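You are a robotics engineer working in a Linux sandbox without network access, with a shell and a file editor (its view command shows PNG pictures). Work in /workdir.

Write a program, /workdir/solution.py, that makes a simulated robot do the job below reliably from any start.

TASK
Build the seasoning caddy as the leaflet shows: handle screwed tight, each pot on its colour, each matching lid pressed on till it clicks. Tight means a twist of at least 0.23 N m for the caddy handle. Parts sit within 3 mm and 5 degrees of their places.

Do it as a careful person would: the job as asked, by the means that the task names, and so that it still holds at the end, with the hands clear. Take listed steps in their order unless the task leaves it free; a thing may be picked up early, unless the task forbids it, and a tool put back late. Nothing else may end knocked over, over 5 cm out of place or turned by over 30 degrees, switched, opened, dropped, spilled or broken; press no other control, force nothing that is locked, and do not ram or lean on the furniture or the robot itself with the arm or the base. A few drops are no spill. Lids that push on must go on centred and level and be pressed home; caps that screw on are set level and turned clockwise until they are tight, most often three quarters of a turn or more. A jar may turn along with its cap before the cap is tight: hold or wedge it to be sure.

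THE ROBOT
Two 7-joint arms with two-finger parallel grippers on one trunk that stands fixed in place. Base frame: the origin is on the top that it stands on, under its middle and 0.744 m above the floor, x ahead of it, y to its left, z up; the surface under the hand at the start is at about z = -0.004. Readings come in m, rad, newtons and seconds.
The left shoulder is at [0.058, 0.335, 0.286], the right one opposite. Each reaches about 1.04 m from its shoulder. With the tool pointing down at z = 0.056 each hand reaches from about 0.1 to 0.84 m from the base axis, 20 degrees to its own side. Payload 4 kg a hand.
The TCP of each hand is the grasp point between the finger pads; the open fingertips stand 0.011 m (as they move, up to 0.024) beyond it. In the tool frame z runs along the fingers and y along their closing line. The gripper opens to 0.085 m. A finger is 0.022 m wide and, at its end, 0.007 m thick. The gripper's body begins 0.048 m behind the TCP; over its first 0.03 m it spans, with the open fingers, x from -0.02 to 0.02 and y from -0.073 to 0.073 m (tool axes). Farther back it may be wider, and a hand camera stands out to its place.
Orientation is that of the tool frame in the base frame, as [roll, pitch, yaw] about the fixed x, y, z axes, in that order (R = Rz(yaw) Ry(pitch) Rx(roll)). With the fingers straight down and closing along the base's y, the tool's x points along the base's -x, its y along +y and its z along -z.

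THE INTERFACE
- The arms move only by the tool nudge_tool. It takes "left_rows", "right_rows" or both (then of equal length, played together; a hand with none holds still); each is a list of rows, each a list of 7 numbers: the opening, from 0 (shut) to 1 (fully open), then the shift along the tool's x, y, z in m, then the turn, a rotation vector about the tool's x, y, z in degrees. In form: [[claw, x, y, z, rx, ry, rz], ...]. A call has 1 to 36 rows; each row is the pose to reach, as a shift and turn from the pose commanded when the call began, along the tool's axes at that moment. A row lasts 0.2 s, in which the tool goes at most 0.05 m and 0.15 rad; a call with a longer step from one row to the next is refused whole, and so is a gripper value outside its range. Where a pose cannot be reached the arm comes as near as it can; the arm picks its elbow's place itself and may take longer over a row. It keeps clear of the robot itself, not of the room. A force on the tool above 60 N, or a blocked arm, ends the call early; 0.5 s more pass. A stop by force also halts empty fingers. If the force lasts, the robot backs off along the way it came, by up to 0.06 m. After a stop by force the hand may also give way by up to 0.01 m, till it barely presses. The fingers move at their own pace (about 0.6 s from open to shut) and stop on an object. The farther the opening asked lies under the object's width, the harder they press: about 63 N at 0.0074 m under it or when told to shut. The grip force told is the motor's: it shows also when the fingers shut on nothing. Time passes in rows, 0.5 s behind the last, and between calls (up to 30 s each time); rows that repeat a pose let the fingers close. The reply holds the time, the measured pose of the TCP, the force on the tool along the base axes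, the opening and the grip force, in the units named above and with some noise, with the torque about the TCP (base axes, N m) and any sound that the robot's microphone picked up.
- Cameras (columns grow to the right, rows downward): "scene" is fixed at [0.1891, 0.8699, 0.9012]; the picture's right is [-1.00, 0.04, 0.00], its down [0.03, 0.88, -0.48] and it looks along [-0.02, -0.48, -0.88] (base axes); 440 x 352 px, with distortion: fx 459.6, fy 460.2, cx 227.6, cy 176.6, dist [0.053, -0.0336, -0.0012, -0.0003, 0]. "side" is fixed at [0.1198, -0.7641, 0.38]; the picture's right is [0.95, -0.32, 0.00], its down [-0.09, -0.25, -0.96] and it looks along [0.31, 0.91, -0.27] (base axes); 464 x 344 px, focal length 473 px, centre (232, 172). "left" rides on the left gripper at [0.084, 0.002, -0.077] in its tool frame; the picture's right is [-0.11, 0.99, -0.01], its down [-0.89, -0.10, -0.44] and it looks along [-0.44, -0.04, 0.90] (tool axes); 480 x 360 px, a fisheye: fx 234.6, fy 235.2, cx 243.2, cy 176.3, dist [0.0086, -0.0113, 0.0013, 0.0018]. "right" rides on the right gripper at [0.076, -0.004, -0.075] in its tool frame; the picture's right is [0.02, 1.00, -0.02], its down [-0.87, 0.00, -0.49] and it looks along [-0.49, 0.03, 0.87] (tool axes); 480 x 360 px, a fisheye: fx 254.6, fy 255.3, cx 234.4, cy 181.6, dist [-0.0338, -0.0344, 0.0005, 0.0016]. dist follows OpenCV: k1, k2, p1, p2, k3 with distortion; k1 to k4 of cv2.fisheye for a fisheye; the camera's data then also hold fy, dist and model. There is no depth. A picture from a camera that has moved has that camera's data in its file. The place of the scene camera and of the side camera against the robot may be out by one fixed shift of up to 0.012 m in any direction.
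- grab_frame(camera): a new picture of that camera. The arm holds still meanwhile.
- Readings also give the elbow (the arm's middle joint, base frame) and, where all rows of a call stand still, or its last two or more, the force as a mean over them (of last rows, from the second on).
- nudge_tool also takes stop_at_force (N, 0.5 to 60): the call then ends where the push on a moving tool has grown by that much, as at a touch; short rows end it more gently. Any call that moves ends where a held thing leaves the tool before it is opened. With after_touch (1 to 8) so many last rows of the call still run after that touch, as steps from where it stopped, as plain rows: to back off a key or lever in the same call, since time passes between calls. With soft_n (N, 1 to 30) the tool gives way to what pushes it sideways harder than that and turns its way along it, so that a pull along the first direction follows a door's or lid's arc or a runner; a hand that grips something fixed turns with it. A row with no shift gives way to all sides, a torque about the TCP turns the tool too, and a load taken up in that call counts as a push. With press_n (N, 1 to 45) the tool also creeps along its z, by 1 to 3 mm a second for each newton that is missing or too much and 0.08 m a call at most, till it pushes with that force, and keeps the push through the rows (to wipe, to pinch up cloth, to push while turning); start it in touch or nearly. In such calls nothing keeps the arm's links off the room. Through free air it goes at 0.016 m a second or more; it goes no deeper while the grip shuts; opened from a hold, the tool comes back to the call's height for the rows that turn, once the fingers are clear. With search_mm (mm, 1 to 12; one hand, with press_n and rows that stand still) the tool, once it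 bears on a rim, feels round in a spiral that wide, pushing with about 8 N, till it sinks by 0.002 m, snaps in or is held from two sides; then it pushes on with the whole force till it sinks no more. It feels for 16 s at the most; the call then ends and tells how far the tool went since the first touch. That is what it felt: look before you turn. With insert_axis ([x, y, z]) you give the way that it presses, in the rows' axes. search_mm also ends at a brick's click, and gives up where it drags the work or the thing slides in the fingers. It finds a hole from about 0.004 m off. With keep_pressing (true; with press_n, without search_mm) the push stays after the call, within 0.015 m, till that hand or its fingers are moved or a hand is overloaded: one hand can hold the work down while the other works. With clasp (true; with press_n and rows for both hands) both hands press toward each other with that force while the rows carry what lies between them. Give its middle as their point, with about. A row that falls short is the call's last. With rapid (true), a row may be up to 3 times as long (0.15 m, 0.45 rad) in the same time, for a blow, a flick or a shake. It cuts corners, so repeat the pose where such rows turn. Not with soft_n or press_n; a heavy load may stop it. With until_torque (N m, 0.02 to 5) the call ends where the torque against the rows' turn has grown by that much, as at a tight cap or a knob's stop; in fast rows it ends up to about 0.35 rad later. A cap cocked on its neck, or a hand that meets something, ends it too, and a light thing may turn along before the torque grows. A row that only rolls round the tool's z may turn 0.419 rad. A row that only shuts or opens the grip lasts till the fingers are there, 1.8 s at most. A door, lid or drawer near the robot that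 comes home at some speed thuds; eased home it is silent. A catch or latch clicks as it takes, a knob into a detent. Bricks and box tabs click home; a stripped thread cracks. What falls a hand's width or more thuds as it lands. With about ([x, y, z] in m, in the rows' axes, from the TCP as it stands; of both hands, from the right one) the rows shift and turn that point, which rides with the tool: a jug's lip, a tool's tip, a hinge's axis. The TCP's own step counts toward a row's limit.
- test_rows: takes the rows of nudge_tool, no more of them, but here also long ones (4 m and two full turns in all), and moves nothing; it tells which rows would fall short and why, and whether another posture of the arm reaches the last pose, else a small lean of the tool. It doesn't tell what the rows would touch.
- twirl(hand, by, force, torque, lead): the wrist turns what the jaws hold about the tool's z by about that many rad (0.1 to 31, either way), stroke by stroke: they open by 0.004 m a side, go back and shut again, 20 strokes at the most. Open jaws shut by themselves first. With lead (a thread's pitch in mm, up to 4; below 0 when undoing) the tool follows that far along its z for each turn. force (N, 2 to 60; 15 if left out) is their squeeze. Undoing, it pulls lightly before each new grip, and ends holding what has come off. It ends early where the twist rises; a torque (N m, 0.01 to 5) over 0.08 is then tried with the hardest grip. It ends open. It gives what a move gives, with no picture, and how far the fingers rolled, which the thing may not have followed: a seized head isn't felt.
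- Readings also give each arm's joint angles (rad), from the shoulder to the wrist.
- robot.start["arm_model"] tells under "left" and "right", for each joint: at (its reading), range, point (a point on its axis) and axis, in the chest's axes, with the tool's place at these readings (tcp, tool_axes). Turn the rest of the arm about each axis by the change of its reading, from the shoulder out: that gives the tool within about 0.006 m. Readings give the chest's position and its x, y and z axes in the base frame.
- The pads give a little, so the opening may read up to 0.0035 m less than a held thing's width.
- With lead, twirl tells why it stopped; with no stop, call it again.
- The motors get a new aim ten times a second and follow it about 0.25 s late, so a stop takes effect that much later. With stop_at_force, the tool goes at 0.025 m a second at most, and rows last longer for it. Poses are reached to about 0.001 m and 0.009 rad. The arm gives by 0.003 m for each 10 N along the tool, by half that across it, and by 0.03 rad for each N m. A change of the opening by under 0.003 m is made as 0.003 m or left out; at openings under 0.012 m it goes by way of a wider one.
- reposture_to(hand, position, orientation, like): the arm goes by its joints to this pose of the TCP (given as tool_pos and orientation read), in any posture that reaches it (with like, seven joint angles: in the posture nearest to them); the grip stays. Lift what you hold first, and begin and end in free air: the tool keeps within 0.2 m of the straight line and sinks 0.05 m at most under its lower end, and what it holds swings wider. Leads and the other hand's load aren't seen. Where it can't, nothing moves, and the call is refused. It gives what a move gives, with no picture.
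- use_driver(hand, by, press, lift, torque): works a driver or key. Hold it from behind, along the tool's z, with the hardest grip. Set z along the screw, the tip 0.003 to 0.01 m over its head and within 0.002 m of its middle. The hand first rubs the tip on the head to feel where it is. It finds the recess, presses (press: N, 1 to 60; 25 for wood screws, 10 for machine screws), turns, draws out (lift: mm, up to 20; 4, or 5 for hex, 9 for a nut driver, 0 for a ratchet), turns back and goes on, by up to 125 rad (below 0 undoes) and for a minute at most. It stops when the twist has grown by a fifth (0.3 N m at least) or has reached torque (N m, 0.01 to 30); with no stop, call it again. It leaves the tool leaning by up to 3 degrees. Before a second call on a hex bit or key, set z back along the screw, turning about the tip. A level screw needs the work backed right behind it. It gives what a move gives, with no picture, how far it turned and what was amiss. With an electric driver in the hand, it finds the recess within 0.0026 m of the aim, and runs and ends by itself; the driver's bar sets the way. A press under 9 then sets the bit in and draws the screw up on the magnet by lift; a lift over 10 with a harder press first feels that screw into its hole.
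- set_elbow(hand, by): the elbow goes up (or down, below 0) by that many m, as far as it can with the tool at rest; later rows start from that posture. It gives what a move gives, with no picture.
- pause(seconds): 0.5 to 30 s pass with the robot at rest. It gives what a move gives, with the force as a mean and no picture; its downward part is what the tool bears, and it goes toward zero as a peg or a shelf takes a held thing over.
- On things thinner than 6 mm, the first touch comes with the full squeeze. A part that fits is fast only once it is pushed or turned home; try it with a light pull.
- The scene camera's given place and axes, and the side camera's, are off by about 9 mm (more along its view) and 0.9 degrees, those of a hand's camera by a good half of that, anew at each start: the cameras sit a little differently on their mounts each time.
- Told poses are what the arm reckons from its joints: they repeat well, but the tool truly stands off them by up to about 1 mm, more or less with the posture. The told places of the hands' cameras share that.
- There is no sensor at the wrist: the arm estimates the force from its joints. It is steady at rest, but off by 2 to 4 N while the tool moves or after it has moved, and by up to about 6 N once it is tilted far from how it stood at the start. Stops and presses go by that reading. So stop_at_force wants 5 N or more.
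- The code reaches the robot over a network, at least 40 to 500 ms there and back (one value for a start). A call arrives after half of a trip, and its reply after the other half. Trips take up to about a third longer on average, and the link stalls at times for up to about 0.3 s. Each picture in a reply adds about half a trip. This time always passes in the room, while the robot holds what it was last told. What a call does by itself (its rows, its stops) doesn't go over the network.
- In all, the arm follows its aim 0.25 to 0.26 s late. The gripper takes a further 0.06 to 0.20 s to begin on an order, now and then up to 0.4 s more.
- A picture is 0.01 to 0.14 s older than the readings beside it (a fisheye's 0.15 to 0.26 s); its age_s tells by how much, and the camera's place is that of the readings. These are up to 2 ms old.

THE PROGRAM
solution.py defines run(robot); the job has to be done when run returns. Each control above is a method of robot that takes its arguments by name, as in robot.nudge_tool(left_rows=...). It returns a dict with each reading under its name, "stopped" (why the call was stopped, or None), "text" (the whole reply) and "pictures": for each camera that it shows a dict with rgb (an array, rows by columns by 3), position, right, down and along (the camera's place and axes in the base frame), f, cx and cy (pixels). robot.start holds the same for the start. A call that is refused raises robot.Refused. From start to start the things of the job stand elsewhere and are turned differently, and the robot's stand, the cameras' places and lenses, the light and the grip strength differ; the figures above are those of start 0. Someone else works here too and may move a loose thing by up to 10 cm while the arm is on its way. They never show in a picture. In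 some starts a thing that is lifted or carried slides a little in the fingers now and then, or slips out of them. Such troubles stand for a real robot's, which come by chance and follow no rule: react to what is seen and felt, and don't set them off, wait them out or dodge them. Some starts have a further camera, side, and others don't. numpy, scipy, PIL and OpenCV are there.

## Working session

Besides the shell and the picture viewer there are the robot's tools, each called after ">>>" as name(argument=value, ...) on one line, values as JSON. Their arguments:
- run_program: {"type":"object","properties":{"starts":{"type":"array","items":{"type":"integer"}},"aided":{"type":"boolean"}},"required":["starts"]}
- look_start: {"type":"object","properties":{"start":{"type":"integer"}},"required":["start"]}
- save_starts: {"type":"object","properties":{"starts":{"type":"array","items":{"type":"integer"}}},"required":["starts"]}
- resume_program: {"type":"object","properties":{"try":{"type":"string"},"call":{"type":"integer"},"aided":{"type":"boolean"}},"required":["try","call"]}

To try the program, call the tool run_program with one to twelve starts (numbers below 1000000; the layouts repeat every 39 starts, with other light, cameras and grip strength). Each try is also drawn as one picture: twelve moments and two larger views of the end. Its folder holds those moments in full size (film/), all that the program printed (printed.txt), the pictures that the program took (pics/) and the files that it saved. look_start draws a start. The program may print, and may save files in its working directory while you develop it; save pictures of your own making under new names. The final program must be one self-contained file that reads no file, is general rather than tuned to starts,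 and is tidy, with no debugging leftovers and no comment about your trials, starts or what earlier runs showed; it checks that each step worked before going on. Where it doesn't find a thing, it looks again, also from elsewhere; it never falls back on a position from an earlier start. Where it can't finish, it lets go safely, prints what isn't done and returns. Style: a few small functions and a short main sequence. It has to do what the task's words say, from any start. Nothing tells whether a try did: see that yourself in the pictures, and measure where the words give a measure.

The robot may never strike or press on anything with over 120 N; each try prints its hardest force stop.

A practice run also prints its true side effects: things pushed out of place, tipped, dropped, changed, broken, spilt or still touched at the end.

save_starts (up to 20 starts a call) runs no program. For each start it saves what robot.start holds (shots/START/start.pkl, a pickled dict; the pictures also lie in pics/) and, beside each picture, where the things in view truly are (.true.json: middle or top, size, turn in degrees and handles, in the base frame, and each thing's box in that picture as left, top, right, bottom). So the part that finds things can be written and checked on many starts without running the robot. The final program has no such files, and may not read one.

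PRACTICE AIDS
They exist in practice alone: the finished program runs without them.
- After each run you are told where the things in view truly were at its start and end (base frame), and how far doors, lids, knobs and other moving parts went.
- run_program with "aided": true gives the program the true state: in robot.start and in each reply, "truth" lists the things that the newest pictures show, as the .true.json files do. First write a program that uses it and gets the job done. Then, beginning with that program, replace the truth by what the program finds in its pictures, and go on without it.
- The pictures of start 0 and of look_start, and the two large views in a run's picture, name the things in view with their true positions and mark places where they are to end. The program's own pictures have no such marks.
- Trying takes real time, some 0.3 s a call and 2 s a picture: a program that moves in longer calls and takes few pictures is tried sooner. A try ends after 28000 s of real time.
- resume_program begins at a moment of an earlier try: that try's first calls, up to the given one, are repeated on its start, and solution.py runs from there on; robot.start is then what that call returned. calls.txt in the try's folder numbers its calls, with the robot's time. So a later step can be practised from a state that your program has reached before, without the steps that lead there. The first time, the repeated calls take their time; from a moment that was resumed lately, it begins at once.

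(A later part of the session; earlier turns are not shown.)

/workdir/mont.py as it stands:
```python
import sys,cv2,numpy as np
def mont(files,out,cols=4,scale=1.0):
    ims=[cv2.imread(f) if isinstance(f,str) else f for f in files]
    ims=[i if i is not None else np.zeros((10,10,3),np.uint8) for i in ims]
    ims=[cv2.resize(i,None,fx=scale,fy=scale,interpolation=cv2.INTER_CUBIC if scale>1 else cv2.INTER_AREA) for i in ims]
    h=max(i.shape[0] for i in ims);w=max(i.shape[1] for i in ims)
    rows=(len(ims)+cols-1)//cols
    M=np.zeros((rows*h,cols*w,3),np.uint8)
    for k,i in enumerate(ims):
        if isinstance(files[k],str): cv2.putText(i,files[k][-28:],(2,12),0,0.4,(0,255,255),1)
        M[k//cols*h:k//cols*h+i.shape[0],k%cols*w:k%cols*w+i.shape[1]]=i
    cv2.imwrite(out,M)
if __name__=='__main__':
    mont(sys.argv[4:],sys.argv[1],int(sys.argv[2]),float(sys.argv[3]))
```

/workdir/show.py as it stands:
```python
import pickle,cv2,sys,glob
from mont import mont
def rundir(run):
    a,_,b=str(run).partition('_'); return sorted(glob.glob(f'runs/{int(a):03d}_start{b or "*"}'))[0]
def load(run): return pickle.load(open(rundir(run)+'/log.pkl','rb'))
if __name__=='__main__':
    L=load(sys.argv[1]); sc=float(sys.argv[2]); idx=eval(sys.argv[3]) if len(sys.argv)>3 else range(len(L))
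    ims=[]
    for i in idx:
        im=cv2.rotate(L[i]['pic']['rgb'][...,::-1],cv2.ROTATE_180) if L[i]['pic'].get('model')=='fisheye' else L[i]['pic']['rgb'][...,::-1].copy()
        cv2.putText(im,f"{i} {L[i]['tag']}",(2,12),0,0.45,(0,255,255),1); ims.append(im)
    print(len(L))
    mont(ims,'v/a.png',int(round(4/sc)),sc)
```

```bash
cd /workdir && cat src/70_steps.py dev/spy.py dev/off.py
```

```text
# ---------------------------------------------------------------- the steps

def study(bench, part):
    """Looks at the part from close by, with the hand that is to take it, until it stays where it was last seen."""
    plan = best_plan(bench, part)
    for _ in range(3):
        arm, before = plan.arm, part.middle()
        views = bench.inspect(arm, before, part.pose @ plan.grasp, 0.19)
        bench.refind(part, views)
        plan = best_plan(bench, part)
        if plan.arm is arm and norm(part.middle() - before) < 0.015:
            break
    dbg("PLAN", part.name, plan.arm.name, round(plan.cost, 1), angle(axis_of(part.pose @ plan.grasp), -Z).round(), angle(axis_of(plan.goal), -Z).round(), plan.final)  # DEV
    if plan.cost > IMPOSSIBLE:
        raise Missing("no hand can get at it")
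    return plan, views


def pick(bench, part, plan, views):
    """Takes the part and returns its pose in the hand."""
    arm, closing = plan.arm, (part.pose @ plan.grasp)[:3, 1]
    back = shift(0.06 * unit(Z - closing[2] * closing))
    with bench.trying(arm, part.pose @ plan.grasp):
        arm.opening = part.width() + SLACK
        bench.go(arm, back @ part.pose @ plan.grasp)
        view = arm.look()
        refine(part, views + [view], bench.parts)
        note(part, "approach", support([part], [view], bench.parts))  # DEV
        if support([part], [view], bench.parts)[0] < 0.35:
            raise Trouble("it has been moved")
        grasp = part.pose @ plan.grasp
        arm.move(back @ grasp)
        if arm.touch(grasp, 0.004) and norm(origin(arm.pose - grasp)) > 0.004:
            raise Trouble("something is in the fingers' way")
        arm.squeeze(part.width())
    return shift(origin(inv(arm.pose) @ grasp) * (X + Z)) @ inv(plan.grasp)


def measure_in_hand(part, view):
    """Finds how the part sits between the pads, where it may have slid or swung."""
    tool = view.arm.pose
    pivot = placed(part.frame(), part.shape.grip * Z)[0]
    x, z, pitch = grid(*[np.arange(-0.01, 0.0101, 0.001)] * 2, np.radians(np.arange(-24, 25, 3)))
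    moves = about(pivot, rigid(rotated(tool, np.c_[x, 0 * x, z]), np.outer(pitch, tool[:3, 1])))
    scores = support([part], [view], (), moves) - 25 * np.hypot(x, z) - 0.6 * abs(pitch)
    before = part.pose  # DEV
    part.pose = moves[scores.argmax()] @ part.pose
    fit([part], [view], (), (3, 2, 2), ((0.001, 0.0003, 0.001), (0.003, 0.02, 0.05 if part.shape.slab else 0.003)), tool)
    note(part, "in hand", support([part], [view], ()), "grid", x[scores.argmax()].round(4), z[scores.argmax()].round(4), np.degrees(pitch[scores.argmax()]).round(), "foot moved", (rotated(inv(tool), origin(part.pose - before)) * 1e3).round(1), np.degrees(rotated(inv(tool), rotvec_of(part.pose @ inv(before)))).round(1))  # DEV


def tool_for(arm, part, target):
    """The nearest tool pose that brings the held part to the target."""
    motion = swing(axis_of(part.pose), axis_of(target))
    if part.shape.slab:
        motion = turn(Z, wrap(heading(target[:3, 0]) - heading((motion @ part.pose)[:3, 0]), 90)) @ motion
    return shift(origin(target)) @ motion @ shift(-origin(part.pose)) @ arm.pose


def bring(bench, part, plan, hold):
    """Holds the part just over its goal, looking on the way down. Returns the tool pose that has it there."""
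    arm, goal = plan.arm, plan.goal
    hover = shift((part.size * part.shape.entry * plan.final + 0.012) * Z)
    arm.move(shift(0.04 * Z) @ arm.aim, 0.008)
    for station in (overhead, hover.dot):
        bench.go(arm, station(goal)) if station is overhead else arm.move(station(goal), 0.025)
        view = arm.look()
        part.pose = arm.pose @ hold
        measure_in_hand(part, view)
        if plan.final:
            bench.track_caddy([view])
        hold = inv(arm.pose) @ part.pose
        goal = tool_for(arm, part, bench.seat(part) if plan.final else plan.goal @ inv(plan.grasp))
    arm.move(hover @ goal, 0.01)
    return goal


def lower(arm, part, goal):
    """Lowers the part as far as it goes, feeling for the opening where it is held up."""
    home = {HANDLE: 0.009, LID: 0.007}.get(part.shape, 0.0022)
    for _ in range(3):
        arm.touch(shift((origin(goal - arm.aim)[2] - 0.006) * Z) @ arm.aim)
        dbg("LOWER", (origin(arm.pose - goal) * 1e3).round(1))  # DEV
        if origin(arm.pose - goal)[2] < home:
            return
        arm.press(12, search_mm=4)
        dbg("SEARCHED", (origin(arm.pose - goal) * 1e3).round(1))  # DEV
    if origin(arm.pose - goal)[2] > part.size * part.shape.entry - 0.006:
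        raise Trouble("it does not go on")


def press_lid(arm, clicks):
    """Presses ever harder until the lid has clicked."""
    for newtons, options in ((20, {}), (42, {}), (42, {"search_mm": 3}), (45, {})):
        arm.press(newtons, **options)
        if arm.clicks > clicks:
            break


def let_go(arm):
    if arm.width > arm.opening + 0.001:
        arm.grip(arm.width + SLACK)
    arm.move(shift(0.03 * Z) @ arm.aim, 0.01)
    arm.move(overhead(arm.aim))


def put_aside(bench, arm, part, hold):
    """Sets a held part down on a free spot of the board."""
    poses = [(rest, rest @ turn(Z, SPINS) @ inv(hold)) for rest in resting_poses(bench, part, turn(Z, [0]))]
    costs = [strain(bench, part, rest, tools)[bench.arms.index(arm)] for rest, tools in poses]
    goal = np.vstack([tools for _, tools in poses])[np.argmin(costs)]
    bench.go(arm, shift(0.08 * Z) @ goal)
    arm.touch(shift(-0.02 * Z) @ goal, 0.003)


def transfer(bench, part):
    """Picks the part up and puts it on the caddy, or on the board for a better grasp. Returns the plan."""
    plan, views = study(bench, part)
    arm, clicks, hold = plan.arm, plan.arm.clicks, None
    if plan.final and part.shape in (PLATE, HANDLE):
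        bench.inspect_caddy(arm, plan.goal)
    try:
        hold = pick(bench, part, plan, views)
        with bench.trying(arm, plan.goal):
            goal = bring(bench, part, plan, hold)
            lower(arm, part, goal) if plan.final else arm.touch(shift(-0.02 * Z) @ goal)
            if plan.final and part.shape is LID:
                press_lid(arm, clicks)
    except Trouble:
        if arm.holding:
            put_aside(bench, arm, part, hold)
        raise
    finally:
        if hold is not None:
            part.pose = shift((origin(bench.base.pose)[2] - lowest(part, arm.pose @ hold)) * Z) @ arm.pose @ hold
        let_go(arm)
    if plan.final and part.shape is LID and arm.clicks == clicks:
        part.pose = bench.seat(part)
        raise Trouble("it did not click")
    return plan


def check_seat(bench, part, arm, tool, proud=0.002):
    """Looks whether the part sits in its place, at most so much too high."""
    seat = part.pose = bench.seat(part)
    views = bench.inspect_caddy(arm, tool)
    moves = shift(np.outer(np.arange(0, part.size * part.shape.entry + 0.004, 0.001), Z))
    part.pose = moves[support([part], views, bench.parts, moves).argmax()] @ seat
    fit([part], views, bench.parts, doubt=(0.002, (0.03, 0.03, 0.1)))
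    offset, twist = origin(part.pose - seat), wrap(heading(part.pose[:3, 0]) - heading(seat[:3, 0]), 90)
    note(part, "SEAT", support([part], views, bench.parts), agreement(part, views), (offset * 1e3).round(1), part.tilt().round(1), twist.round(1))  # DEV
    if support([part], views, bench.parts)[0] < 0.2:
        raise Missing("it is not on the caddy")
    if norm(offset[:2]) > 0.003 or offset[2] > proud or part.tilt() > 4.5 or part.shape.slab and abs(twist) > 1.5:
        raise Trouble("it is not in its place")


def plan_strokes(bench, handle):
    """The arm, and the tool pose from which it can best turn the handle by a stroke."""
    holds, extra = grasps(handle)
    pose = shift(0.002 * Z) @ bench.seat(handle)
    costs = (strain(bench, handle, pose, pose @ holds) + 5 * extra).reshape(len(bench.arms), len(SPINS), -1)
    costs = sum(np.roll(costs, step, 1) for step in range(STROKE // SPINS[1] + 1)).reshape(len(bench.arms), -1)
    hand, start = np.unravel_index(costs.argmin(), costs.shape)
    if costs.min() > 3 * IMPOSSIBLE:
        raise Trouble("no hand can turn it")
    return bench.arms[hand], inv(bench.base.pose) @ pose @ holds[start]


def tighten(bench, handle):
    """Screws the handle down, stroke by stroke, pressing so that the base cannot turn along."""
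    arm, grasp = plan_strokes(bench, handle)
    bench.inspect_caddy(arm, bench.base.pose @ grasp)
    start, firm = bench.base.pose @ grasp, 0
    stroke = about(origin(bench.base.pose), turn(Z, -np.arange(0, STROKE + 1, 5)))
    arm.opening = handle.width() + 2 * SLACK
    try:
        bench.go(arm, shift(0.04 * Z) @ start)
        if arm.touch(start, 0.004):
            raise Trouble("something is in the fingers' way")
        for _ in range(24):
            arm.squeeze(handle.width(), 0.012)
            turned = arm.screw(stroke[1:])
            arm.grip(handle.width() + SLACK)
            firm = firm + 1 if turned < STROKE - 10 else 0
            arm.look(); dbg("STROKE", round(turned), origin(arm.pose - start) * 1e3, [(TRUTH[n]["centre"], TRUTH[n]["yaw"]) for n in ("caddy base", "four hole plate", "caddy handle") if n in TRUTH])  # DEV
            if firm == 2:
                break
            arm.follow(stroke[int(turned / 5)::-1] @ start)
    finally:
        let_go(arm)
    check_seat(bench, handle, arm, start)
    if firm < 2:
        raise Trouble("it does not get tight")


def install(bench, part):
    for attempt in range(8):
        try:
            plan = transfer(bench, part)
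            if plan.final:
                check_seat(bench, part, plan.arm, plan.goal, {HANDLE: 0.009, LID: 0.004}.get(part.shape, 0.0025))
                if part.shape is HANDLE:
                    tighten(bench, part)
                return bench.caddy.append(part)
        except Trouble as trouble:
            print(f"The {part.name}: {trouble}.")
            if isinstance(trouble, Missing) or attempt % 3 == 2:
                views = bench.survey()
                bench.track_caddy(nearest(views, bench.base.middle(), 4))
                bench.find_loose(views)
    raise Trouble(f"the {part.name} could not be fitted")


def run(robot):
    bench = Bench(robot)
    try:
        bench.find_all()
        for part in bench.loose():
            install(bench, part)
        print("The caddy is built.")
    except (Trouble, robot.Refused) as trouble:
        print(f"Stopped, as {trouble}. Not done: {', '.join(part.name for part in bench.loose())}.")
    for arm in bench.arms:
        with contextlib.suppress(Trouble, robot.Refused):
            let_go(arm)


# ================================================================ development only
import pickle as _pickle, time as _time
LOG, TRUTH, _LINES, _print = [], {}, [], print


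def dbg(*a):
    _LINES.append(" ".join(str(x) for x in a))


def print(*a):
    dbg(*a); _print(*a)


np.set_printoptions(precision=4, suppress=True, linewidth=200)


def true_name(part):
    return {"base": "caddy base", "spacer": "wooden spacer", "plate": "four hole plate", "handle": "caddy handle"}.get(
        part.name, part.name.replace(" pot", " seasoning pot").replace(" lid", " pot lid"))


def note(part, what, *a):
    t = TRUTH.get(true_name(part))
    err = f"ERR{((part.middle() - t['centre']) * 1e3).round(1)} tt{t['tilt']}" + (f" dyaw{wrap(heading(part.pose[:3, 0]) - t['yaw'], 90):.1f}" if part.shape.slab else "") if t else ""
    dbg(f"* {what} {part.name} pic{len(LOG) - 1} {part.middle().round(4)} tilt{part.tilt():.1f}", err, *[np.round(x, 2) if np.size(x) == 1 and not isinstance(x, str) and abs(x) > .02 else x for x in a])
    if LOG and BENCH:
        LOG[-1].setdefault("states", []).append((what, part.name, snapshot(BENCH[0])))


def snapshot(b):
    return dict(poses={p.name: p.pose for p in b.parts}, size=b.base.size, wells=b.wells, caddy=[p.name for p in b.caddy],
                mount={a.name: a.mount_error for a in b.arms}, palette={a.name: a.palette for a in b.arms})


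BENCH, _init = [], Bench.__init__


def _bench_init(self, robot):
    _init(self, robot); BENCH[:] = [self]


Bench.__init__ = _bench_init


class Spy:
    def __init__(s, robot):
        s.r, s.start, s.Refused, s.n, s.last = robot, robot.start, robot.Refused, 0, robot.start
        s.note(robot.start)

    def note(s, r):
        for t in r.get("truth") or []:
            TRUTH[t["name"]] = t

    def __getattr__(s, name):
        def call(**k):
            s.n += 1
            try:
                r = getattr(s.r, name)(**k)
            except s.Refused as e:
                dbg(f"   #{s.n} {name} REFUSED {e}")
                raise
            s.note(r)
            h = k.get("hand") or k.get("camera") or ("left" if "left_rows" in k else "right")
            if name == "grab_frame":
                q = r if h + "_tool_pos" in r else s.last
                LOG.append(dict(tag=str(s.n), hand=h, pic=r["pictures"][h], truth=r.get("truth"), p=q.get(h + "_tool_pos"),
                                o=q.get(h + "_orientation"), w=q.get(h + "_gripper_width")))
                dbg(f"   #{s.n} pic {len(LOG) - 1} {h}")
            elif h + "_tool_pos" in r:
                s.last = r
                extra = [l[:150] for l in r["text"].split("\n") if not l.startswith(("left_", "right_", "chest", "time_s", "left joints", "right joints"))]
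                opts = {a: b for a, b in k.items() if not a.endswith("rows") and a not in ("hand", "position", "orientation", "like")}
                dbg(f"   #{s.n} {name[:5]} {h[0]} {len(k.get(h + '_rows', []))} t{r['time_s']:.0f} p{r[h + '_tool_pos']} q{np.round(r[h + '_joint angles'], 2).tolist()}"
                      f" F{r[h + '_contact_force']} T{r[h + '_ft_torque']} w{r[h + '_gripper_width']} g{r[h + '_grasp_force']}", opts or "", extra or "")
            return r
        return call


_run = run


def run(robot):
    t0, c0 = _time.time(), _time.process_time()
    try:
        _run(Spy(robot))
    finally:
        print("real", round(_time.time() - t0), "cpu", round(_time.process_time() - c0))
        open("dbg.txt", "w").write("\n".join(_LINES) + "\n")
        _pickle.dump(LOG, open("log.pkl", "wb"))
import sys,glob,pickle,time,types
sys.path.insert(0,'/workdir')
import os
os.environ['OPENBLAS_NUM_THREADS']='1'
from show import load,rundir
from mont import mont
for f in sorted(glob.glob('/workdir/src/*.py')): exec(compile(open(f).read(),f,'exec'))
cv2.setNumThreads(1)
def note(*a): pass
def dbg(*a): pass
np.set_printoptions(precision=2,suppress=True,linewidth=200)
def fake_arms(s=0):
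    r=types.SimpleNamespace(start=pickle.load(open(f'/workdir/shots/{s%39}/start.pkl','rb')))
    A={n:Arm(r,n) for n in('left','right')}
    return A
def mkview(A,l):
    a=A[l['hand']]; a.width=l['w']; a.pose=rigid(np.array(l['p']),Rotation.from_euler('xyz',l['o']).as_rotvec()); return View(a,l['pic'])
def truths(L):
    T={}
    for l in L:
        for t in l['truth'] or []: T[t['name']]=t
    return T
def draw(v,parts,k=2,mask=False,crop=None):
    im=v.picture['rgb'][...,::-1].copy()
    if mask: im[...,0][v.free==0]=120
    im=cv2.resize(im,None,fx=k,fy=k,interpolation=cv2.INTER_CUBIC)
    for p in parts:
        if p.pose is None: continue
        P=edge_offsets(p,v,parts,2)[0]
        for u in v.pixels(P)-BORDER: cv2.circle(im,tuple(((u+.5)*k*8-4).astype(int).tolist()),6,(255,255,0),-1,cv2.LINE_AA,3)
    if crop is not None:
        u=v.pixels(crop[0][None])[0]-BORDER; im=cv2.getRectSubPix(im,(crop[1]*k,crop[1]*k),(float(u[0]*k),float(u[1]*k)))
    return cv2.rotate(im,cv2.ROTATE_180)
def read_pal(base,VS):
    ring=circle(12,WELL_FLOOR*Z)[0]
    spots=np.array([w+ring for w in WELLS]+[circle(13,18*Z)[0][:len(ring)]])
    out={}
    for arm in {v.arm for v in VS}:
        use=nearest([v for v in VS if v.arm is arm],base.middle(),5)
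        tints=np.median([v.tones.reshape(-1,3)[v.index(v.inside(v.pixels(placed(base.frame(),spots)))),1:] for v in use],(0,2))
        order=max(itertools.permutations(range(4)),key=lambda o:np.sum(tints[list(o)]*[[-1,0],[1,0],[0,-1],[0,0]]))
        arm.palette=dict(zip(COLOURS+('wood',),map(tuple,tints[list(order)+[4]])))
    return order
def all_parts(size):
    P=[Part('four hole plate',PLATE),Part('caddy handle',HANDLE)]+[Part(c+' pot lid',LID,c) for c in COLOURS]+[Part(c+' seasoning pot',POT,c) for c in COLOURS]+[Part('wooden spacer',SPACER)]
    for p in P: p.size=size
    return P
def scene(d):
    L=pickle.load(open(d+'/log.pkl','rb')); A=fake_arms(); VS=[mkview(A,l) for l in L]; T=truths(L)
    base=Part('caddy base',BASE); base.pose,base.size,me=pickle.load(open('cal.pkl','rb'))[d]
    for n in A: A[n].mount_error=me[n]
    read_pal(base,VS); return A,VS,T,base
def true_name(part):
    return {"base": "caddy base", "spacer": "wooden spacer", "plate": "four hole plate", "handle": "caddy handle"}.get(
        part.name, part.name.replace(" pot", " seasoning pot").replace(" lid", " pot lid"))
def new_bench():
    b=Bench(types.SimpleNamespace(start=pickle.load(open(f'/workdir/shots/0/start.pkl','rb')))); b.A={a.name:a for a in b.arms}; b.P={p.name:p for p in b.parts}; return b
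def restore(b,st):
    for p in b.parts: p.pose,p.size=st['poses'][p.name],st['size']
    b.wells=st['wells']; b.caddy=[b.P[n] for n in st['caddy']]
    for a in b.arms: a.mount_error,a.palette=st['mount'][a.name],st['palette'][a.name]
def survey_scene(d):
    "bench calibrated afresh from the first 17 pictures of a run"
    L=pickle.load(open(d+'/log.pkl','rb'))
    n=next((i+1 for i,l in enumerate(L) if 'states' in l),17); L=L[max(0,n-(17 if int(d[5:8])<16 else 25)):n]
    b=new_bench(); VS=[mkview(b.A,l) for l in L]; T=truths(L)
    b.spot_base(VS[0],np.array([.32,L[0]['p'][1],.012])); b.calibrate(VS[1:]); return b,VS[1:],T
def scenes():
    return [d for d in sorted(glob.glob('runs/0*')) if int(d[5:8])>=12 and d not in('runs/012_start0',) and os.path.exists(d+'/log.pkl') and os.path.getsize(d+'/log.pkl')>8e6 and not os.path.exists(d+'/skip')]
```

```bash
cd /workdir; grep -v '^   #' runs/016_start31/dbg.txt | cut -c1-190 | tail -n +151; echo ======; grep -v '^   #' runs/016_start21/dbg.txt | cut -c1-190 | grep -v survey | head -60
```

```text
LOWER [-0.1 -0.3  3.7]
* caddy base pic131 [0.3135 0.1267 0.0422] tilt0.0 ERR[-1.5  0.7  0.2] tt0 dyaw0.5 0.72
* SEAT yellow lid pic131 [0.3464 0.0918 0.0843] tilt0.4 ERR[-0.6 -0.2  1.3] tt0 [0.82] 0.72 [-0.1  0.3  1.6] 0.4 0.0
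* refind white lid pic133 [0.1864 0.2496 0.0064] tilt0.0 ERR[-0.6  0.6  0.4] tt0 0.77 0.77 [0.75]
PLAN white lid right 0.7 0.0 0.0 True
* approach white lid pic134 [0.1864 0.2495 0.0066] tilt0.0 ERR[-0.6  0.5  0.6] tt0 [0.83]
The white lid: the fingers missed it.
* refind white lid pic136 [0.183  0.1745 0.0058] tilt0.0 ERR[ 0.   0.5 -0.2] tt0 0.02 0.86 [0.87]
* refind white lid pic138 [0.1831 0.1742 0.0058] tilt0.0 ERR[ 0.1  0.2 -0.2] tt0 0.84 0.84 [0.86]
PLAN white lid right 0.5 0.0 0.0 True
* approach white lid pic139 [0.1832 0.1743 0.0067] tilt0.0 ERR[0.2 0.3 0.7] tt0 [0.89]
* in hand white lid pic140 [0.2789 0.0935 0.2341] tilt0.3 ERR[-0.1 -0.5  1.1] tt0 [0.72] grid 0.001 -0.0 0.0 foot moved [ 0.6  0.3 -0.5] [-0.  -0.3 -0. ]
* caddy base pic140 [0.3141 0.1266 0.0422] tilt0.0 ERR[-0.9  0.6  0.2] tt0 dyaw0.4 0.79
* in hand white lid pic141 [0.2786 0.0936 0.1011] tilt0.3 ERR[ 0.6 -0.4  2.1] tt0 [0.61] grid -0.0 -0.0 0.0 foot moved [-0.2 -0.1 -0.2] [ 0.  -0.3  0. ]
* caddy base pic141 [0.3143 0.1261 0.0422] tilt0.0 ERR[-0.7  0.1  0.2] tt0 dyaw0.3 0.75
LOWER [0.9 0.9 3.5]
* caddy base pic143 [0.3139 0.1263 0.0421] tilt0.0 ERR[-1.1 -0.7  0.1] tt0 dyaw0.3 0.7
* SEAT white lid pic143 [0.2786 0.0926 0.0845] tilt0.6 ERR[-0.4 -0.4  1.5] tt0 [0.8] 0.6 [-0.   0.   1.7] 0.6 0.0
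The caddy is built.
real 2018 cpu 69
======
* calibrated base pic24 [ 0.3175 -0.1563  0.0422] tilt0.0 ERR[-1.5  0.7  1.2] tt0 dyaw-0.1 0.000942748627119968
* refind spacer pic26 [ 0.2048 -0.1239  0.0036] tilt0.0 ERR[-1.2  0.1  0.6] tt0 0.63 0.63 [0.9]
PLAN spacer left 0.6 0.0 0.0 True
* approach spacer pic27 [ 0.2051 -0.1237  0.0044] tilt0.0 ERR[-0.9  0.3  1.4] tt0 [0.86]
* in hand spacer pic28 [ 0.3177 -0.157   0.2403] tilt0.3 ERR[-0.3 -0.   1.3] tt0 [0.71] grid -0.001 -0.0 0.0 foot moved [-0.7  0.2  0.1] [-0.   0.2  0. ]
* caddy base pic28 [ 0.3177 -0.1559  0.0422] tilt0.0 ERR[-1.3  1.1  1.2] tt0 dyaw-0.1 0.98
* in hand spacer pic29 [ 0.3177 -0.1559  0.1056] tilt0.0 ERR[-0.3  0.1  1.6] tt0 [0.73] grid -0.0 -0.0 0.0 foot moved [ 0.1  0.3 -0. ] [-0.   0.1  0. ]
* caddy base pic29 [ 0.3185 -0.1562  0.0422] tilt0.0 ERR[-0.5  0.8  1.2] tt0 dyaw-0.2 0.96
LOWER [ 0.2 -0.6  0.5]
* caddy base pic31 [ 0.3178 -0.156   0.0423] tilt0.0 ERR[-1.2  0.   1.3] tt0 dyaw-0.1 0.94
* SEAT spacer pic31 [ 0.3184 -0.1565  0.0325] tilt0.3 ERR[-0.6  0.5  1.5] tt0 [0.49] 0.35 [-0.2 -0.3  0.7] 0.3 0.0
* refind plate pic33 [ 0.4149 -0.4326  0.0135] tilt0.0 ERR[-1.1  0.4  0.5] tt0 dyaw0.2 0.95 0.95 [0.98]
PLAN plate right 1.6 0.0 0.0 True
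* caddy base pic35 [ 0.3172 -0.157   0.0422] tilt0.0 ERR[-1.8 -1.   1.2] tt0 dyaw-0.1 0.91
* approach plate pic36 [ 0.4148 -0.4325  0.0142] tilt0.0 ERR[-1.2  0.5  1.2] tt0 dyaw0.3 [0.88]
* in hand plate pic37 [ 0.3168 -0.1565  0.2411] tilt0.2 ERR[-1.2 -0.5  3.1] tt0 dyaw-0.4 [0.97] grid -0.001 -0.001 0.0 foot moved [-1.   0.4 -1.2] [0.1 0.2 0.1]
* caddy base pic37 [ 0.3172 -0.1569  0.0422] tilt0.0 ERR[-1.8 -0.9  1.2] tt0 dyaw-0.2 0.92
* in hand plate pic38 [ 0.3174 -0.1568  0.1048] tilt0.1 ERR[-1.6 -0.8  2.8] tt0 dyaw-0.3 [0.87] grid -0.0 -0.0 0.0 foot moved [0.1 0.  0.1] [ 0.1 -0.2 -0.1]
* caddy base pic38 [ 0.3169 -0.1575  0.0422] tilt0.0 ERR[-2.1 -1.5  1.2] tt0 dyaw-0.2 0.88
LOWER [ 0.4 -0.3  1.7]
* caddy base pic40 [ 0.3175 -0.1571  0.0422] tilt0.0 ERR[-1.5 -1.1  1.2] tt0 dyaw-0.2 0.81
* SEAT plate pic40 [ 0.3172 -0.1569  0.0567] tilt0.6 ERR[-1.8 -0.9  2.7] tt0 dyaw-0.2 [0.84] 0.75 [0.4 0.6 1.3] 0.6 0.1
* refind handle pic42 [ 0.2061 -0.4055  0.014 ] tilt54.0 ERR[ 5.1 -0.5 10. ] tt84 0.56 0.67 [0.7]
PLAN handle left 3.9 45.0 30.0 True
* caddy base pic44 [ 0.3174 -0.156   0.042 ] tilt0.0 ERR[-1.6 -0.   1. ] tt0 dyaw-0.2 0.79
* approach handle pic45 [ 0.2052 -0.4058  0.0121] tilt56.3 ERR[ 4.2 -0.8  8.1] tt84 [0.29]
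The handle: it has been moved.
* refind handle pic47 [ 0.2033 -0.4051  0.0088] tilt58.3 ERR[ 2.3 -0.1  4.8] tt84 0.7 0.7 [0.74]
PLAN handle left 4.7 29.0 40.0 True
* caddy base pic49 [ 0.3176 -0.1557  0.0416] tilt0.0 ERR[-1.4  0.3  0.6] tt0 dyaw-0.2 0.84
* approach handle pic50 [ 0.2005 -0.4053  0.0037] tilt69.3 ERR[-0.5 -0.3 -0.3] tt84 [0.78]
The handle: the left arm stopped short.
The handle: the left arm stopped short.
real 757 cpu 31
```

```bash
cd /workdir && grep -n -B9 "fingers' way" runs/016_start31/dbg.txt | cut -c1-330 | head -24; cat runs/016_start21/printed.txt | tail -30
```

```text
280-   #241 repos l 0 t511 p[0.2316, -0.092, 0.2603] q[1.28, 0.12, -0.03, 2.02, 0.36, 0.56, -0.64] F[0.1, -0.2, -0.1] T[0.06, 0.21, 0.21] w0.042 g0.0  
281-   #242 nudge l 5 t512 p[0.2313, -0.0926, 0.0792] q[1.71, 0.58, 0.55, 2.3, 0.7, -0.18, -1.09] F[-1.7, -0.5, 0.6] T[-0.14, -0.09, 0.39] w0.042 g0.2  
282-   #243 nudge l 1 t513 p[0.2314, -0.0925, 0.0797] q[1.71, 0.58, 0.55, 2.3, 0.7, -0.18, -1.09] F[-1.7, -0.5, 0.6] T[-0.14, -0.08, 0.39] w0.042 g0.5  
283-   #244 pic 47 left
284-* approach handle pic47 [ 0.2508 -0.1178  0.0096] tilt98.3 ERR[-0.2 -0.8 -0.4] tt97 [0.71]
285-   #245 nudge l 1 t514 p[0.2313, -0.0925, 0.0796] q[1.7, 0.57, 0.54, 2.29, 0.7, -0.16, -1.09] F[-1.8, -0.4, 0.4] T[-0.16, -0.11, 0.25] w0.042 g0.1  
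286-   #246 nudge l 15 t518 p[0.2318, -0.0923, 0.0264] q[1.74, 0.77, 0.61, 2.31, 0.58, -0.36, -1.04] F[-2.4, -0.9, 1.5] T[-0.02, -0.12, 0.28] w0.042 g0.4 {'stop_at_force': 8} ["stopped in row 15 (left hand): the force on the tool changed by as much as was asked; the commanded pose now lies on the row's line, as far along as t"]
287-   #247 nudge l 3 t519 p[0.232, -0.092, 0.0561] q[1.72, 0.66, 0.58, 2.31, 0.62, -0.26, -1.04] F[-0.5, -1.4, -1.6] T[-0.1, -0.03, 0.06] w0.042 g0.1  
288-   #248 nudge l 6 t521 p[0.2322, -0.0909, 0.2604] q[1.21, 0.12, -0.09, 2.02, 0.35, 0.56, -0.63] F[-1.2, 0.1, -1.3] T[-0.31, -0.07, -0.01] w0.042 g0.0  
289:The handle: something is in the fingers' way.
--
321-   #277 repos r 0 t587 p[0.2335, -0.0941, 0.2605] q[1.26, 0.14, 0.05, 1.92, 0.27, 1.27, -2.24] F[0.9, 1.3, -0.3] T[-0.1, 0.44, 0.01] w0.0415 g0.1  
322-   #278 nudge r 5 t589 p[0.233, -0.0946, 0.0809] q[1.24, 0.48, 0.04, 2.2, 0.41, 0.67, -2.49] F[0.4, -0.1, -0.1] T[-0.11, 0.11, 0.05] w0.0415 g0.2  
323-   #279 nudge r 1 t589 p[0.2331, -0.0944, 0.0812] q[1.24, 0.48, 0.04, 2.21, 0.41, 0.67, -2.49] F[0.4, 0.2, -0.9] T[-0.14, 0.07, 0.03] w0.0415 g0.1  
324-   #280 pic 52 right
325-* approach handle pic52 [ 0.2506 -0.1177  0.0094] tilt98.0 ERR[-0.4 -0.7 -0.6] tt97 [0.73]
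326-   #281 nudge r 1 t591 p[0.2331, -0.0945, 0.0811] q[1.24, 0.48, 0.04, 2.21, 0.41, 0.67, -2.49] F[0.5, 0.1, -0.9] T[-0.14, 0.08, 0.03] w0.0415 g0.0  
327-   #282 nudge r 15 t594 p[0.2329, -0.0938, 0.0265] q[1.29, 0.64, 0.1, 2.24, 0.46, 0.48, -2.56] F[0.2, -0.1, -0.1] T[-0.01, 0.13, 0.14] w0.0415 g0.0 {'stop_at_force': 8} ["stopped in row 15 (right hand): the force on the tool changed by as much as was asked; the commanded pose now lies on the row's line, as far along as "]
328-   #283 nudge r 4 t596 p[0.2327, -0.095, 0.0564] q[1.27, 0.55, 0.07, 2.22, 0.43, 0.58, -2.51] F[0.4, -0.2, -0.8] T[0.03, 0.12, -0.14] w0.0415 g0.1  
329-   #284 nudge r 6 t598 p[0.2332, -0.0953, 0.2601] q[1.22, 0.13, 0.0, 1.93, 0.28, 1.26, -2.25] F[1.5, 0.7, -1.2] T[0.04, 0.14, -0.03] w0.0415 g0.0  
330:The handle: something is in the fingers' way.
  File "solution.py", line 188, in move
    return self.follow(self.aim @ rigid(part * origin(way), part * rotvec_of(way)), **options)
           ~~~~~~~~~~~^^^^^^^^^^^^^^^^^^^^^^^^^^^^^^^^^^^^^^^^^^^^^^^^^^^^^^^^^^^^^^^^^^^^^^^^
  File "solution.py", line 178, in follow
    raise Trouble(f"the {self.name} arm stopped short")
<run_path>.Trouble: the left arm stopped short

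During handling of the above exception, another exception occurred:

Traceback (most recent call last):
  File "solution.py", line 1244, in run
    _run(Spy(robot))
    ~~~~^^^^^^^^^^^^
  File "solution.py", line 1151, in run
    install(bench, part)
    ~~~~~~~^^^^^^^^^^^^^
  File "solution.py", line 1141, in install
    bench.track_caddy(nearest(views, bench.base.middle(), 4))
                      ~~~~~~~^^^^^^^^^^^^^^^^^^^^^^^^^^^^^^^
  File "solution.py", line 492, in nearest
    return list(itertools.compress(views, view_weights(views, point[None], count)[:, 0]))
                                          ~~~~~~~~~~~~^^^^^^^^^^^^^^^^^^^^^^^^^^^
  File "solution.py", line 488, in view_weights
    return weights * (weights >= np.sort(weights, 0)[-count:][0])
                                 ~~~~~~~~~~~~~~~~~~~~~~~~~~~~^^^
IndexError: index 0 is out of bounds for axis 0 with size 0
```

```bash
cd /workdir && grep -n -A22 "approach handle pic50" runs/016_start21/dbg.txt | cut -c1-400; grep -n -A8 "approach handle pic57" runs/016_start31/dbg.txt | cut -c1-250;  grep survey runs/016_start21/dbg.txt | grep handle
```

```text
317:* approach handle pic50 [ 0.2005 -0.4053  0.0037] tilt69.3 ERR[-0.5 -0.3 -0.3] tt84 [0.78]
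318-   #276 nudge l 3 t606 p[0.1971, -0.3584, 0.0796] q[1.42, 0.84, 0.06, 1.6, -0.26, 0.06, -0.63] F[0.4, -0.3, -1.2] T[-0.13, 0.0, 0.09] w0.0416 g0.1  
319-   #277 nudge l 15 t610 p[0.1828, -0.3797, 0.0249] q[1.46, 0.97, 0.07, 1.53, -0.28, 0.0, -0.65] F[1.0, 0.4, -0.1] T[-0.18, -0.03, 0.12] w0.0416 g0.0 {'stop_at_force': 8} 
320-   #278 nudge l 1 t611 p[0.1827, -0.3798, 0.0249] q[1.46, 0.97, 0.07, 1.53, -0.28, 0.0, -0.65] F[1.0, 0.4, 0.1] T[-0.18, -0.02, 0.12] w0.0292 g39.6  
321-   #279 nudge l 5 t613 p[0.1826, -0.38, 0.0655] q[1.48, 0.89, 0.1, 1.53, -0.28, 0.08, -0.65] F[0.2, -0.9, -1.1] T[0.03, -0.05, 0.06] w0.0292 g39.1  
322-   #280 nudge l 5 t614 p[0.1821, -0.3797, 0.1494] q[1.53, 0.76, 0.19, 1.49, -0.27, 0.27, -0.68] F[-0.9, -0.4, -0.7] T[0.06, -0.14, 0.15] w0.0292 g39.1  ['left hand out of reach, approached as far as the arm can: row 3 (row 3: the arm would meet the other arm; short by 0.033 m and 0.0 rad)']
323-   #281 nudge l 3 t615 p[0.182, -0.3797, 0.1491] q[1.53, 0.76, 0.18, 1.49, -0.27, 0.27, -0.68] F[-1.0, -0.4, -0.8] T[0.05, -0.13, 0.15] w0.0292 g38.4  ['left hand out of reach, approached as far as the arm can: row 1 (row 1: the arm would meet the other arm; short by 0.037 m and 0.0 rad)']
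324-   #282 nudge l 1 t616 p[0.182, -0.3797, 0.1491] q[1.53, 0.76, 0.18, 1.49, -0.27, 0.27, -0.68] F[-1.0, -0.4, -0.6] T[0.04, -0.14, 0.16] w0.0408 g0.1  ['heard: thud']
325-   #283 nudge l 3 t617 p[0.182, -0.3797, 0.1491] q[1.53, 0.76, 0.18, 1.49, -0.27, 0.27, -0.68] F[-0.9, -0.4, -0.6] T[0.04, -0.12, 0.15] w0.0408 g0.0  ['left hand out of reach, approached as far as the arm can: row 1 (row 1: the arm would meet the other arm; short by 0.01 m and 0.0 rad)']
326-The handle: the left arm stopped short.
327-   #284 nudge l 3 t618 p[0.182, -0.3797, 0.149] q[1.53, 0.76, 0.18, 1.49, -0.27, 0.27, -0.68] F[-1.0, -0.4, -0.6] T[0.05, -0.13, 0.16] w0.0408 g0.1  ['left hand out of reach, approached as far as the arm can: row 1 (row 1: the arm would meet the other arm; short by 0.037 m and 0.0 rad)']
328-The handle: the left arm stopped short.
329-   #285 nudge l 3 t619 p[0.182, -0.3797, 0.149] q[1.53, 0.76, 0.18, 1.49, -0.27, 0.27, -0.68] F[-1.0, -0.3, -0.6] T[0.04, -0.13, 0.16] w0.0408 g0.1  ['left hand out of reach, approached as far as the arm can: row 1 (row 1: the arm would meet the other arm; short by 0.037 m and 0.0 rad)']
330-   #286 nudge l 3 t620 p[0.182, -0.3797, 0.149] q[1.53, 0.76, 0.18, 1.49, -0.27, 0.27, -0.68] F[-0.9, -0.3, -0.5] T[0.04, -0.13, 0.16] w0.0408 g0.0  ['left hand out of reach, approached as far as the arm can: row 1 (row 1: the arm would meet the other arm; short by 0.037 m and 0.0 rad)']
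331-   #287 nudge l 3 t621 p[0.182, -0.3797, 0.1491] q[1.53, 0.76, 0.18, 1.49, -0.27, 0.27, -0.68] F[-0.9, -0.4, -0.6] T[0.05, -0.13, 0.16] w0.0408 g0.0  ['left hand out of reach, approached as far as the arm can: row 1 (row 1: the arm would meet the other arm; short by 0.037 m and 0.0 rad)']
332-   #288 nudge l 3 t622 p[0.182, -0.3797, 0.149] q[1.53, 0.76, 0.18, 1.49, -0.27, 0.27, -0.68] F[-0.9, -0.3, -0.5] T[0.04, -0.12, 0.16] w0.0408 g0.0  ['left hand out of reach, approached as far as the arm can: row 1 (row 1: the arm would meet the other arm; short by 0.037 m and 0.0 rad)']
333-   #289 nudge l 3 t623 p[0.182, -0.3797, 0.149] q[1.53, 0.76, 0.18, 1.49, -0.27, 0.27, -0.68] F[-0.9, -0.4, -0.5] T[0.05, -0.14, 0.16] w0.0408 g0.1  ['left hand out of reach, approached as far as the arm can: row 1 (row 1: the arm would meet the other arm; short by 0.037 m and 0.0 rad)']
334-   #290 nudge l 3 t624 p[0.182, -0.3797, 0.1491] q[1.53, 0.76, 0.18, 1.49, -0.27, 0.27, -0.68] F[-0.9, -0.3, -0.6] T[0.04, -0.15, 0.15] w0.0408 g0.1  ['left hand out of reach, approached as far as the arm can: row 1 (row 1: the arm would meet the other arm; short by 0.037 m and 0.0 rad)']
335-   #291 nudge l 3 t625 p[0.182, -0.3797, 0.149] q[1.53, 0.76, 0.18, 1.49, -0.27, 0.27, -0.68] F[-0.9, -0.4, -0.5] T[0.07, -0.13, 0.16] w0.0408 g0.1  ['left hand out of reach, approached as far as the arm can: row 1 (row 1: the arm would meet the other arm; short by 0.037 m and 0.0 rad)']
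336-   #292 nudge l 3 t626 p[0.182, -0.3797, 0.1491] q[1.53, 0.76, 0.18, 1.49, -0.27, 0.27, -0.68] F[-0.9, -0.4, -0.5] T[0.06, -0.12, 0.17] w0.0408 g0.0  ['left hand out of reach, approached as far as the arm can: row 1 (row 1: the arm would meet the other arm; short by 0.037 m and 0.0 rad)']
337-   #293 nudge l 3 t627 p[0.182, -0.3797, 0.149] q[1.53, 0.76, 0.18, 1.49, -0.27, 0.27, -0.68] F[-0.9, -0.4, -0.6] T[0.05, -0.15, 0.16] w0.0408 g0.0  ['left hand out of reach, approached as far as the arm can: row 1 (row 1: the arm would meet the other arm; short by 0.037 m and 0.0 rad)']
338-   #294 nudge l 3 t628 p[0.182, -0.3797, 0.1491] q[1.53, 0.76, 0.18, 1.49, -0.27, 0.27, -0.68] F[-0.9, -0.4, -0.6] T[0.06, -0.13, 0.16] w0.0408 g0.1  ['left hand out of reach, approached as far as the arm can: row 1 (row 1: the arm would meet the other arm; short by 0.037 m and 0.0 rad)']
339-   #295 nudge l 3 t629 p[0.182, -0.3797, 0.1491] q[1.53, 0.76, 0.18, 1.49, -0.27, 0.27, -0.68] F[-0.9, -0.4, -0.6] T[0.06, -0.13, 0.16] w0.0408 g0.0  ['left hand out of reach, approached as far as the arm can: row 1 (row 1: the arm would meet the other arm; short by 0.037 m and 0.0 rad)']
359:* approach handle pic57 [ 0.2512 -0.1185  0.0106] tilt95.4 ERR[ 0.2 -1.5  0.6] tt97 [0.84]
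360-   #310 nudge r 1 t649 p[0.2335, -0.0954, 0.083] q[1.18, 0.46, 0.01, 2.23, 0.39, 0.63, 0.71] F[2.5, 0.6, -0.5] T[0.02, 0.3, -0.08] w0.0413 g0.1  
361-   #311 nudge r 15 t653 p[0.2344, -0.0947, 0.0262] q[1.22, 0.62, 0.07, 2.26, 0.46, 0.43, 0.61] F[0.4, 1.4, 1.0] T[-0.03, 0.15, 0.27] w0.0413 g0.2 {'stop_at_force': 8} ["stopped in row 15 (right hand): the force on the tool changed by as much as w
362-   #312 nudge r 1 t654 p[0.2344, -0.0957, 0.0269] q[1.23, 0.62, 0.07, 2.26, 0.46, 0.44, 0.6] F[0.5, -0.6, 1.5] T[0.15, 0.06, 0.19] w0.0305 g73.1  
363-   #313 nudge r 6 t656 p[0.2336, -0.0955, 0.0659] q[1.19, 0.51, 0.02, 2.24, 0.42, 0.58, 0.66] F[1.7, 0.3, -0.5] T[0.07, 0.34, -0.14] w0.0305 g72.6  
364-   #314 nudge r 5 t658 p[0.2333, -0.094, 0.26] q[1.09, 0.12, -0.09, 1.94, 0.26, 1.24, 0.92] F[1.2, 0.8, -2.0] T[-0.19, 0.19, 0.12] w0.0305 g72.9  
365-   #315 repos r 0 t664 p[0.2753, 0.0132, 0.2599] q[1.57, 0.37, -0.0, 1.89, 0.83, 1.25, -0.93] F[0.0, -0.2, 0.3] T[0.23, -0.06, 0.19] w0.0305 g73.3  
366-   #316 repos r 0 t669 p[0.3014, 0.1298, 0.26] q[1.71, 0.82, 0.02, 1.72, 1.3, 1.53, -2.54] F[-1.3, 0.7, 0.4] T[0.17, -0.16, -0.02] w0.0305 g73.0  
367-   #317 nudge r 1 t670 p[0.3015, 0.1297, 0.2602] q[1.71, 0.82, 0.02, 1.72, 1.3, 1.53, -2.54] F[-1.3, 0.5, 0.4] T[0.17, -0.16, -0.01] w0.0305 g72.7  
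* survey handle pic24 [ 0.2005 -0.4055  0.0048] tilt83.8 ERR[-0.5 -0.5  0.8] tt84 0.63
```

```bash
cd /workdir && cat show.py mont.py; python3 show.py 16_21 1.0 "[41,42,45,46,47,50]"
```

```text
import pickle,cv2,sys,glob
from mont import mont
def rundir(run):
    a,_,b=str(run).partition('_'); return sorted(glob.glob(f'runs/{int(a):03d}_start{b or "*"}'))[0]
def load(run): return pickle.load(open(rundir(run)+'/log.pkl','rb'))
if __name__=='__main__':
    L=load(sys.argv[1]); sc=float(sys.argv[2]); idx=eval(sys.argv[3]) if len(sys.argv)>3 else range(len(L))
    ims=[]
    for i in idx:
        im=cv2.rotate(L[i]['pic']['rgb'][...,::-1],cv2.ROTATE_180) if L[i]['pic'].get('model')=='fisheye' else L[i]['pic']['rgb'][...,::-1].copy()
        cv2.putText(im,f"{i} {L[i]['tag']}",(2,12),0,0.45,(0,255,255),1); ims.append(im)
    print(len(L))
    mont(ims,'v/a.png',int(round(4/sc)),sc)
import sys,cv2,numpy as np
def mont(files,out,cols=4,scale=1.0):
    ims=[cv2.imread(f) if isinstance(f,str) else f for f in files]
    ims=[i if i is not None else np.zeros((10,10,3),np.uint8) for i in ims]
    ims=[cv2.resize(i,None,fx=scale,fy=scale,interpolation=cv2.INTER_CUBIC if scale>1 else cv2.INTER_AREA) for i in ims]
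    h=max(i.shape[0] for i in ims);w=max(i.shape[1] for i in ims)
    rows=(len(ims)+cols-1)//cols
    M=np.zeros((rows*h,cols*w,3),np.uint8)
    for k,i in enumerate(ims):
        if isinstance(files[k],str): cv2.putText(i,files[k][-28:],(2,12),0,0.4,(0,255,255),1)
        M[k//cols*h:k//cols*h+i.shape[0],k%cols*w:k%cols*w+i.shape[1]]=i
    cv2.imwrite(out,M)
if __name__=='__main__':
    mont(sys.argv[4:],sys.argv[1],int(sys.argv[2]),float(sys.argv[3]))
51
```

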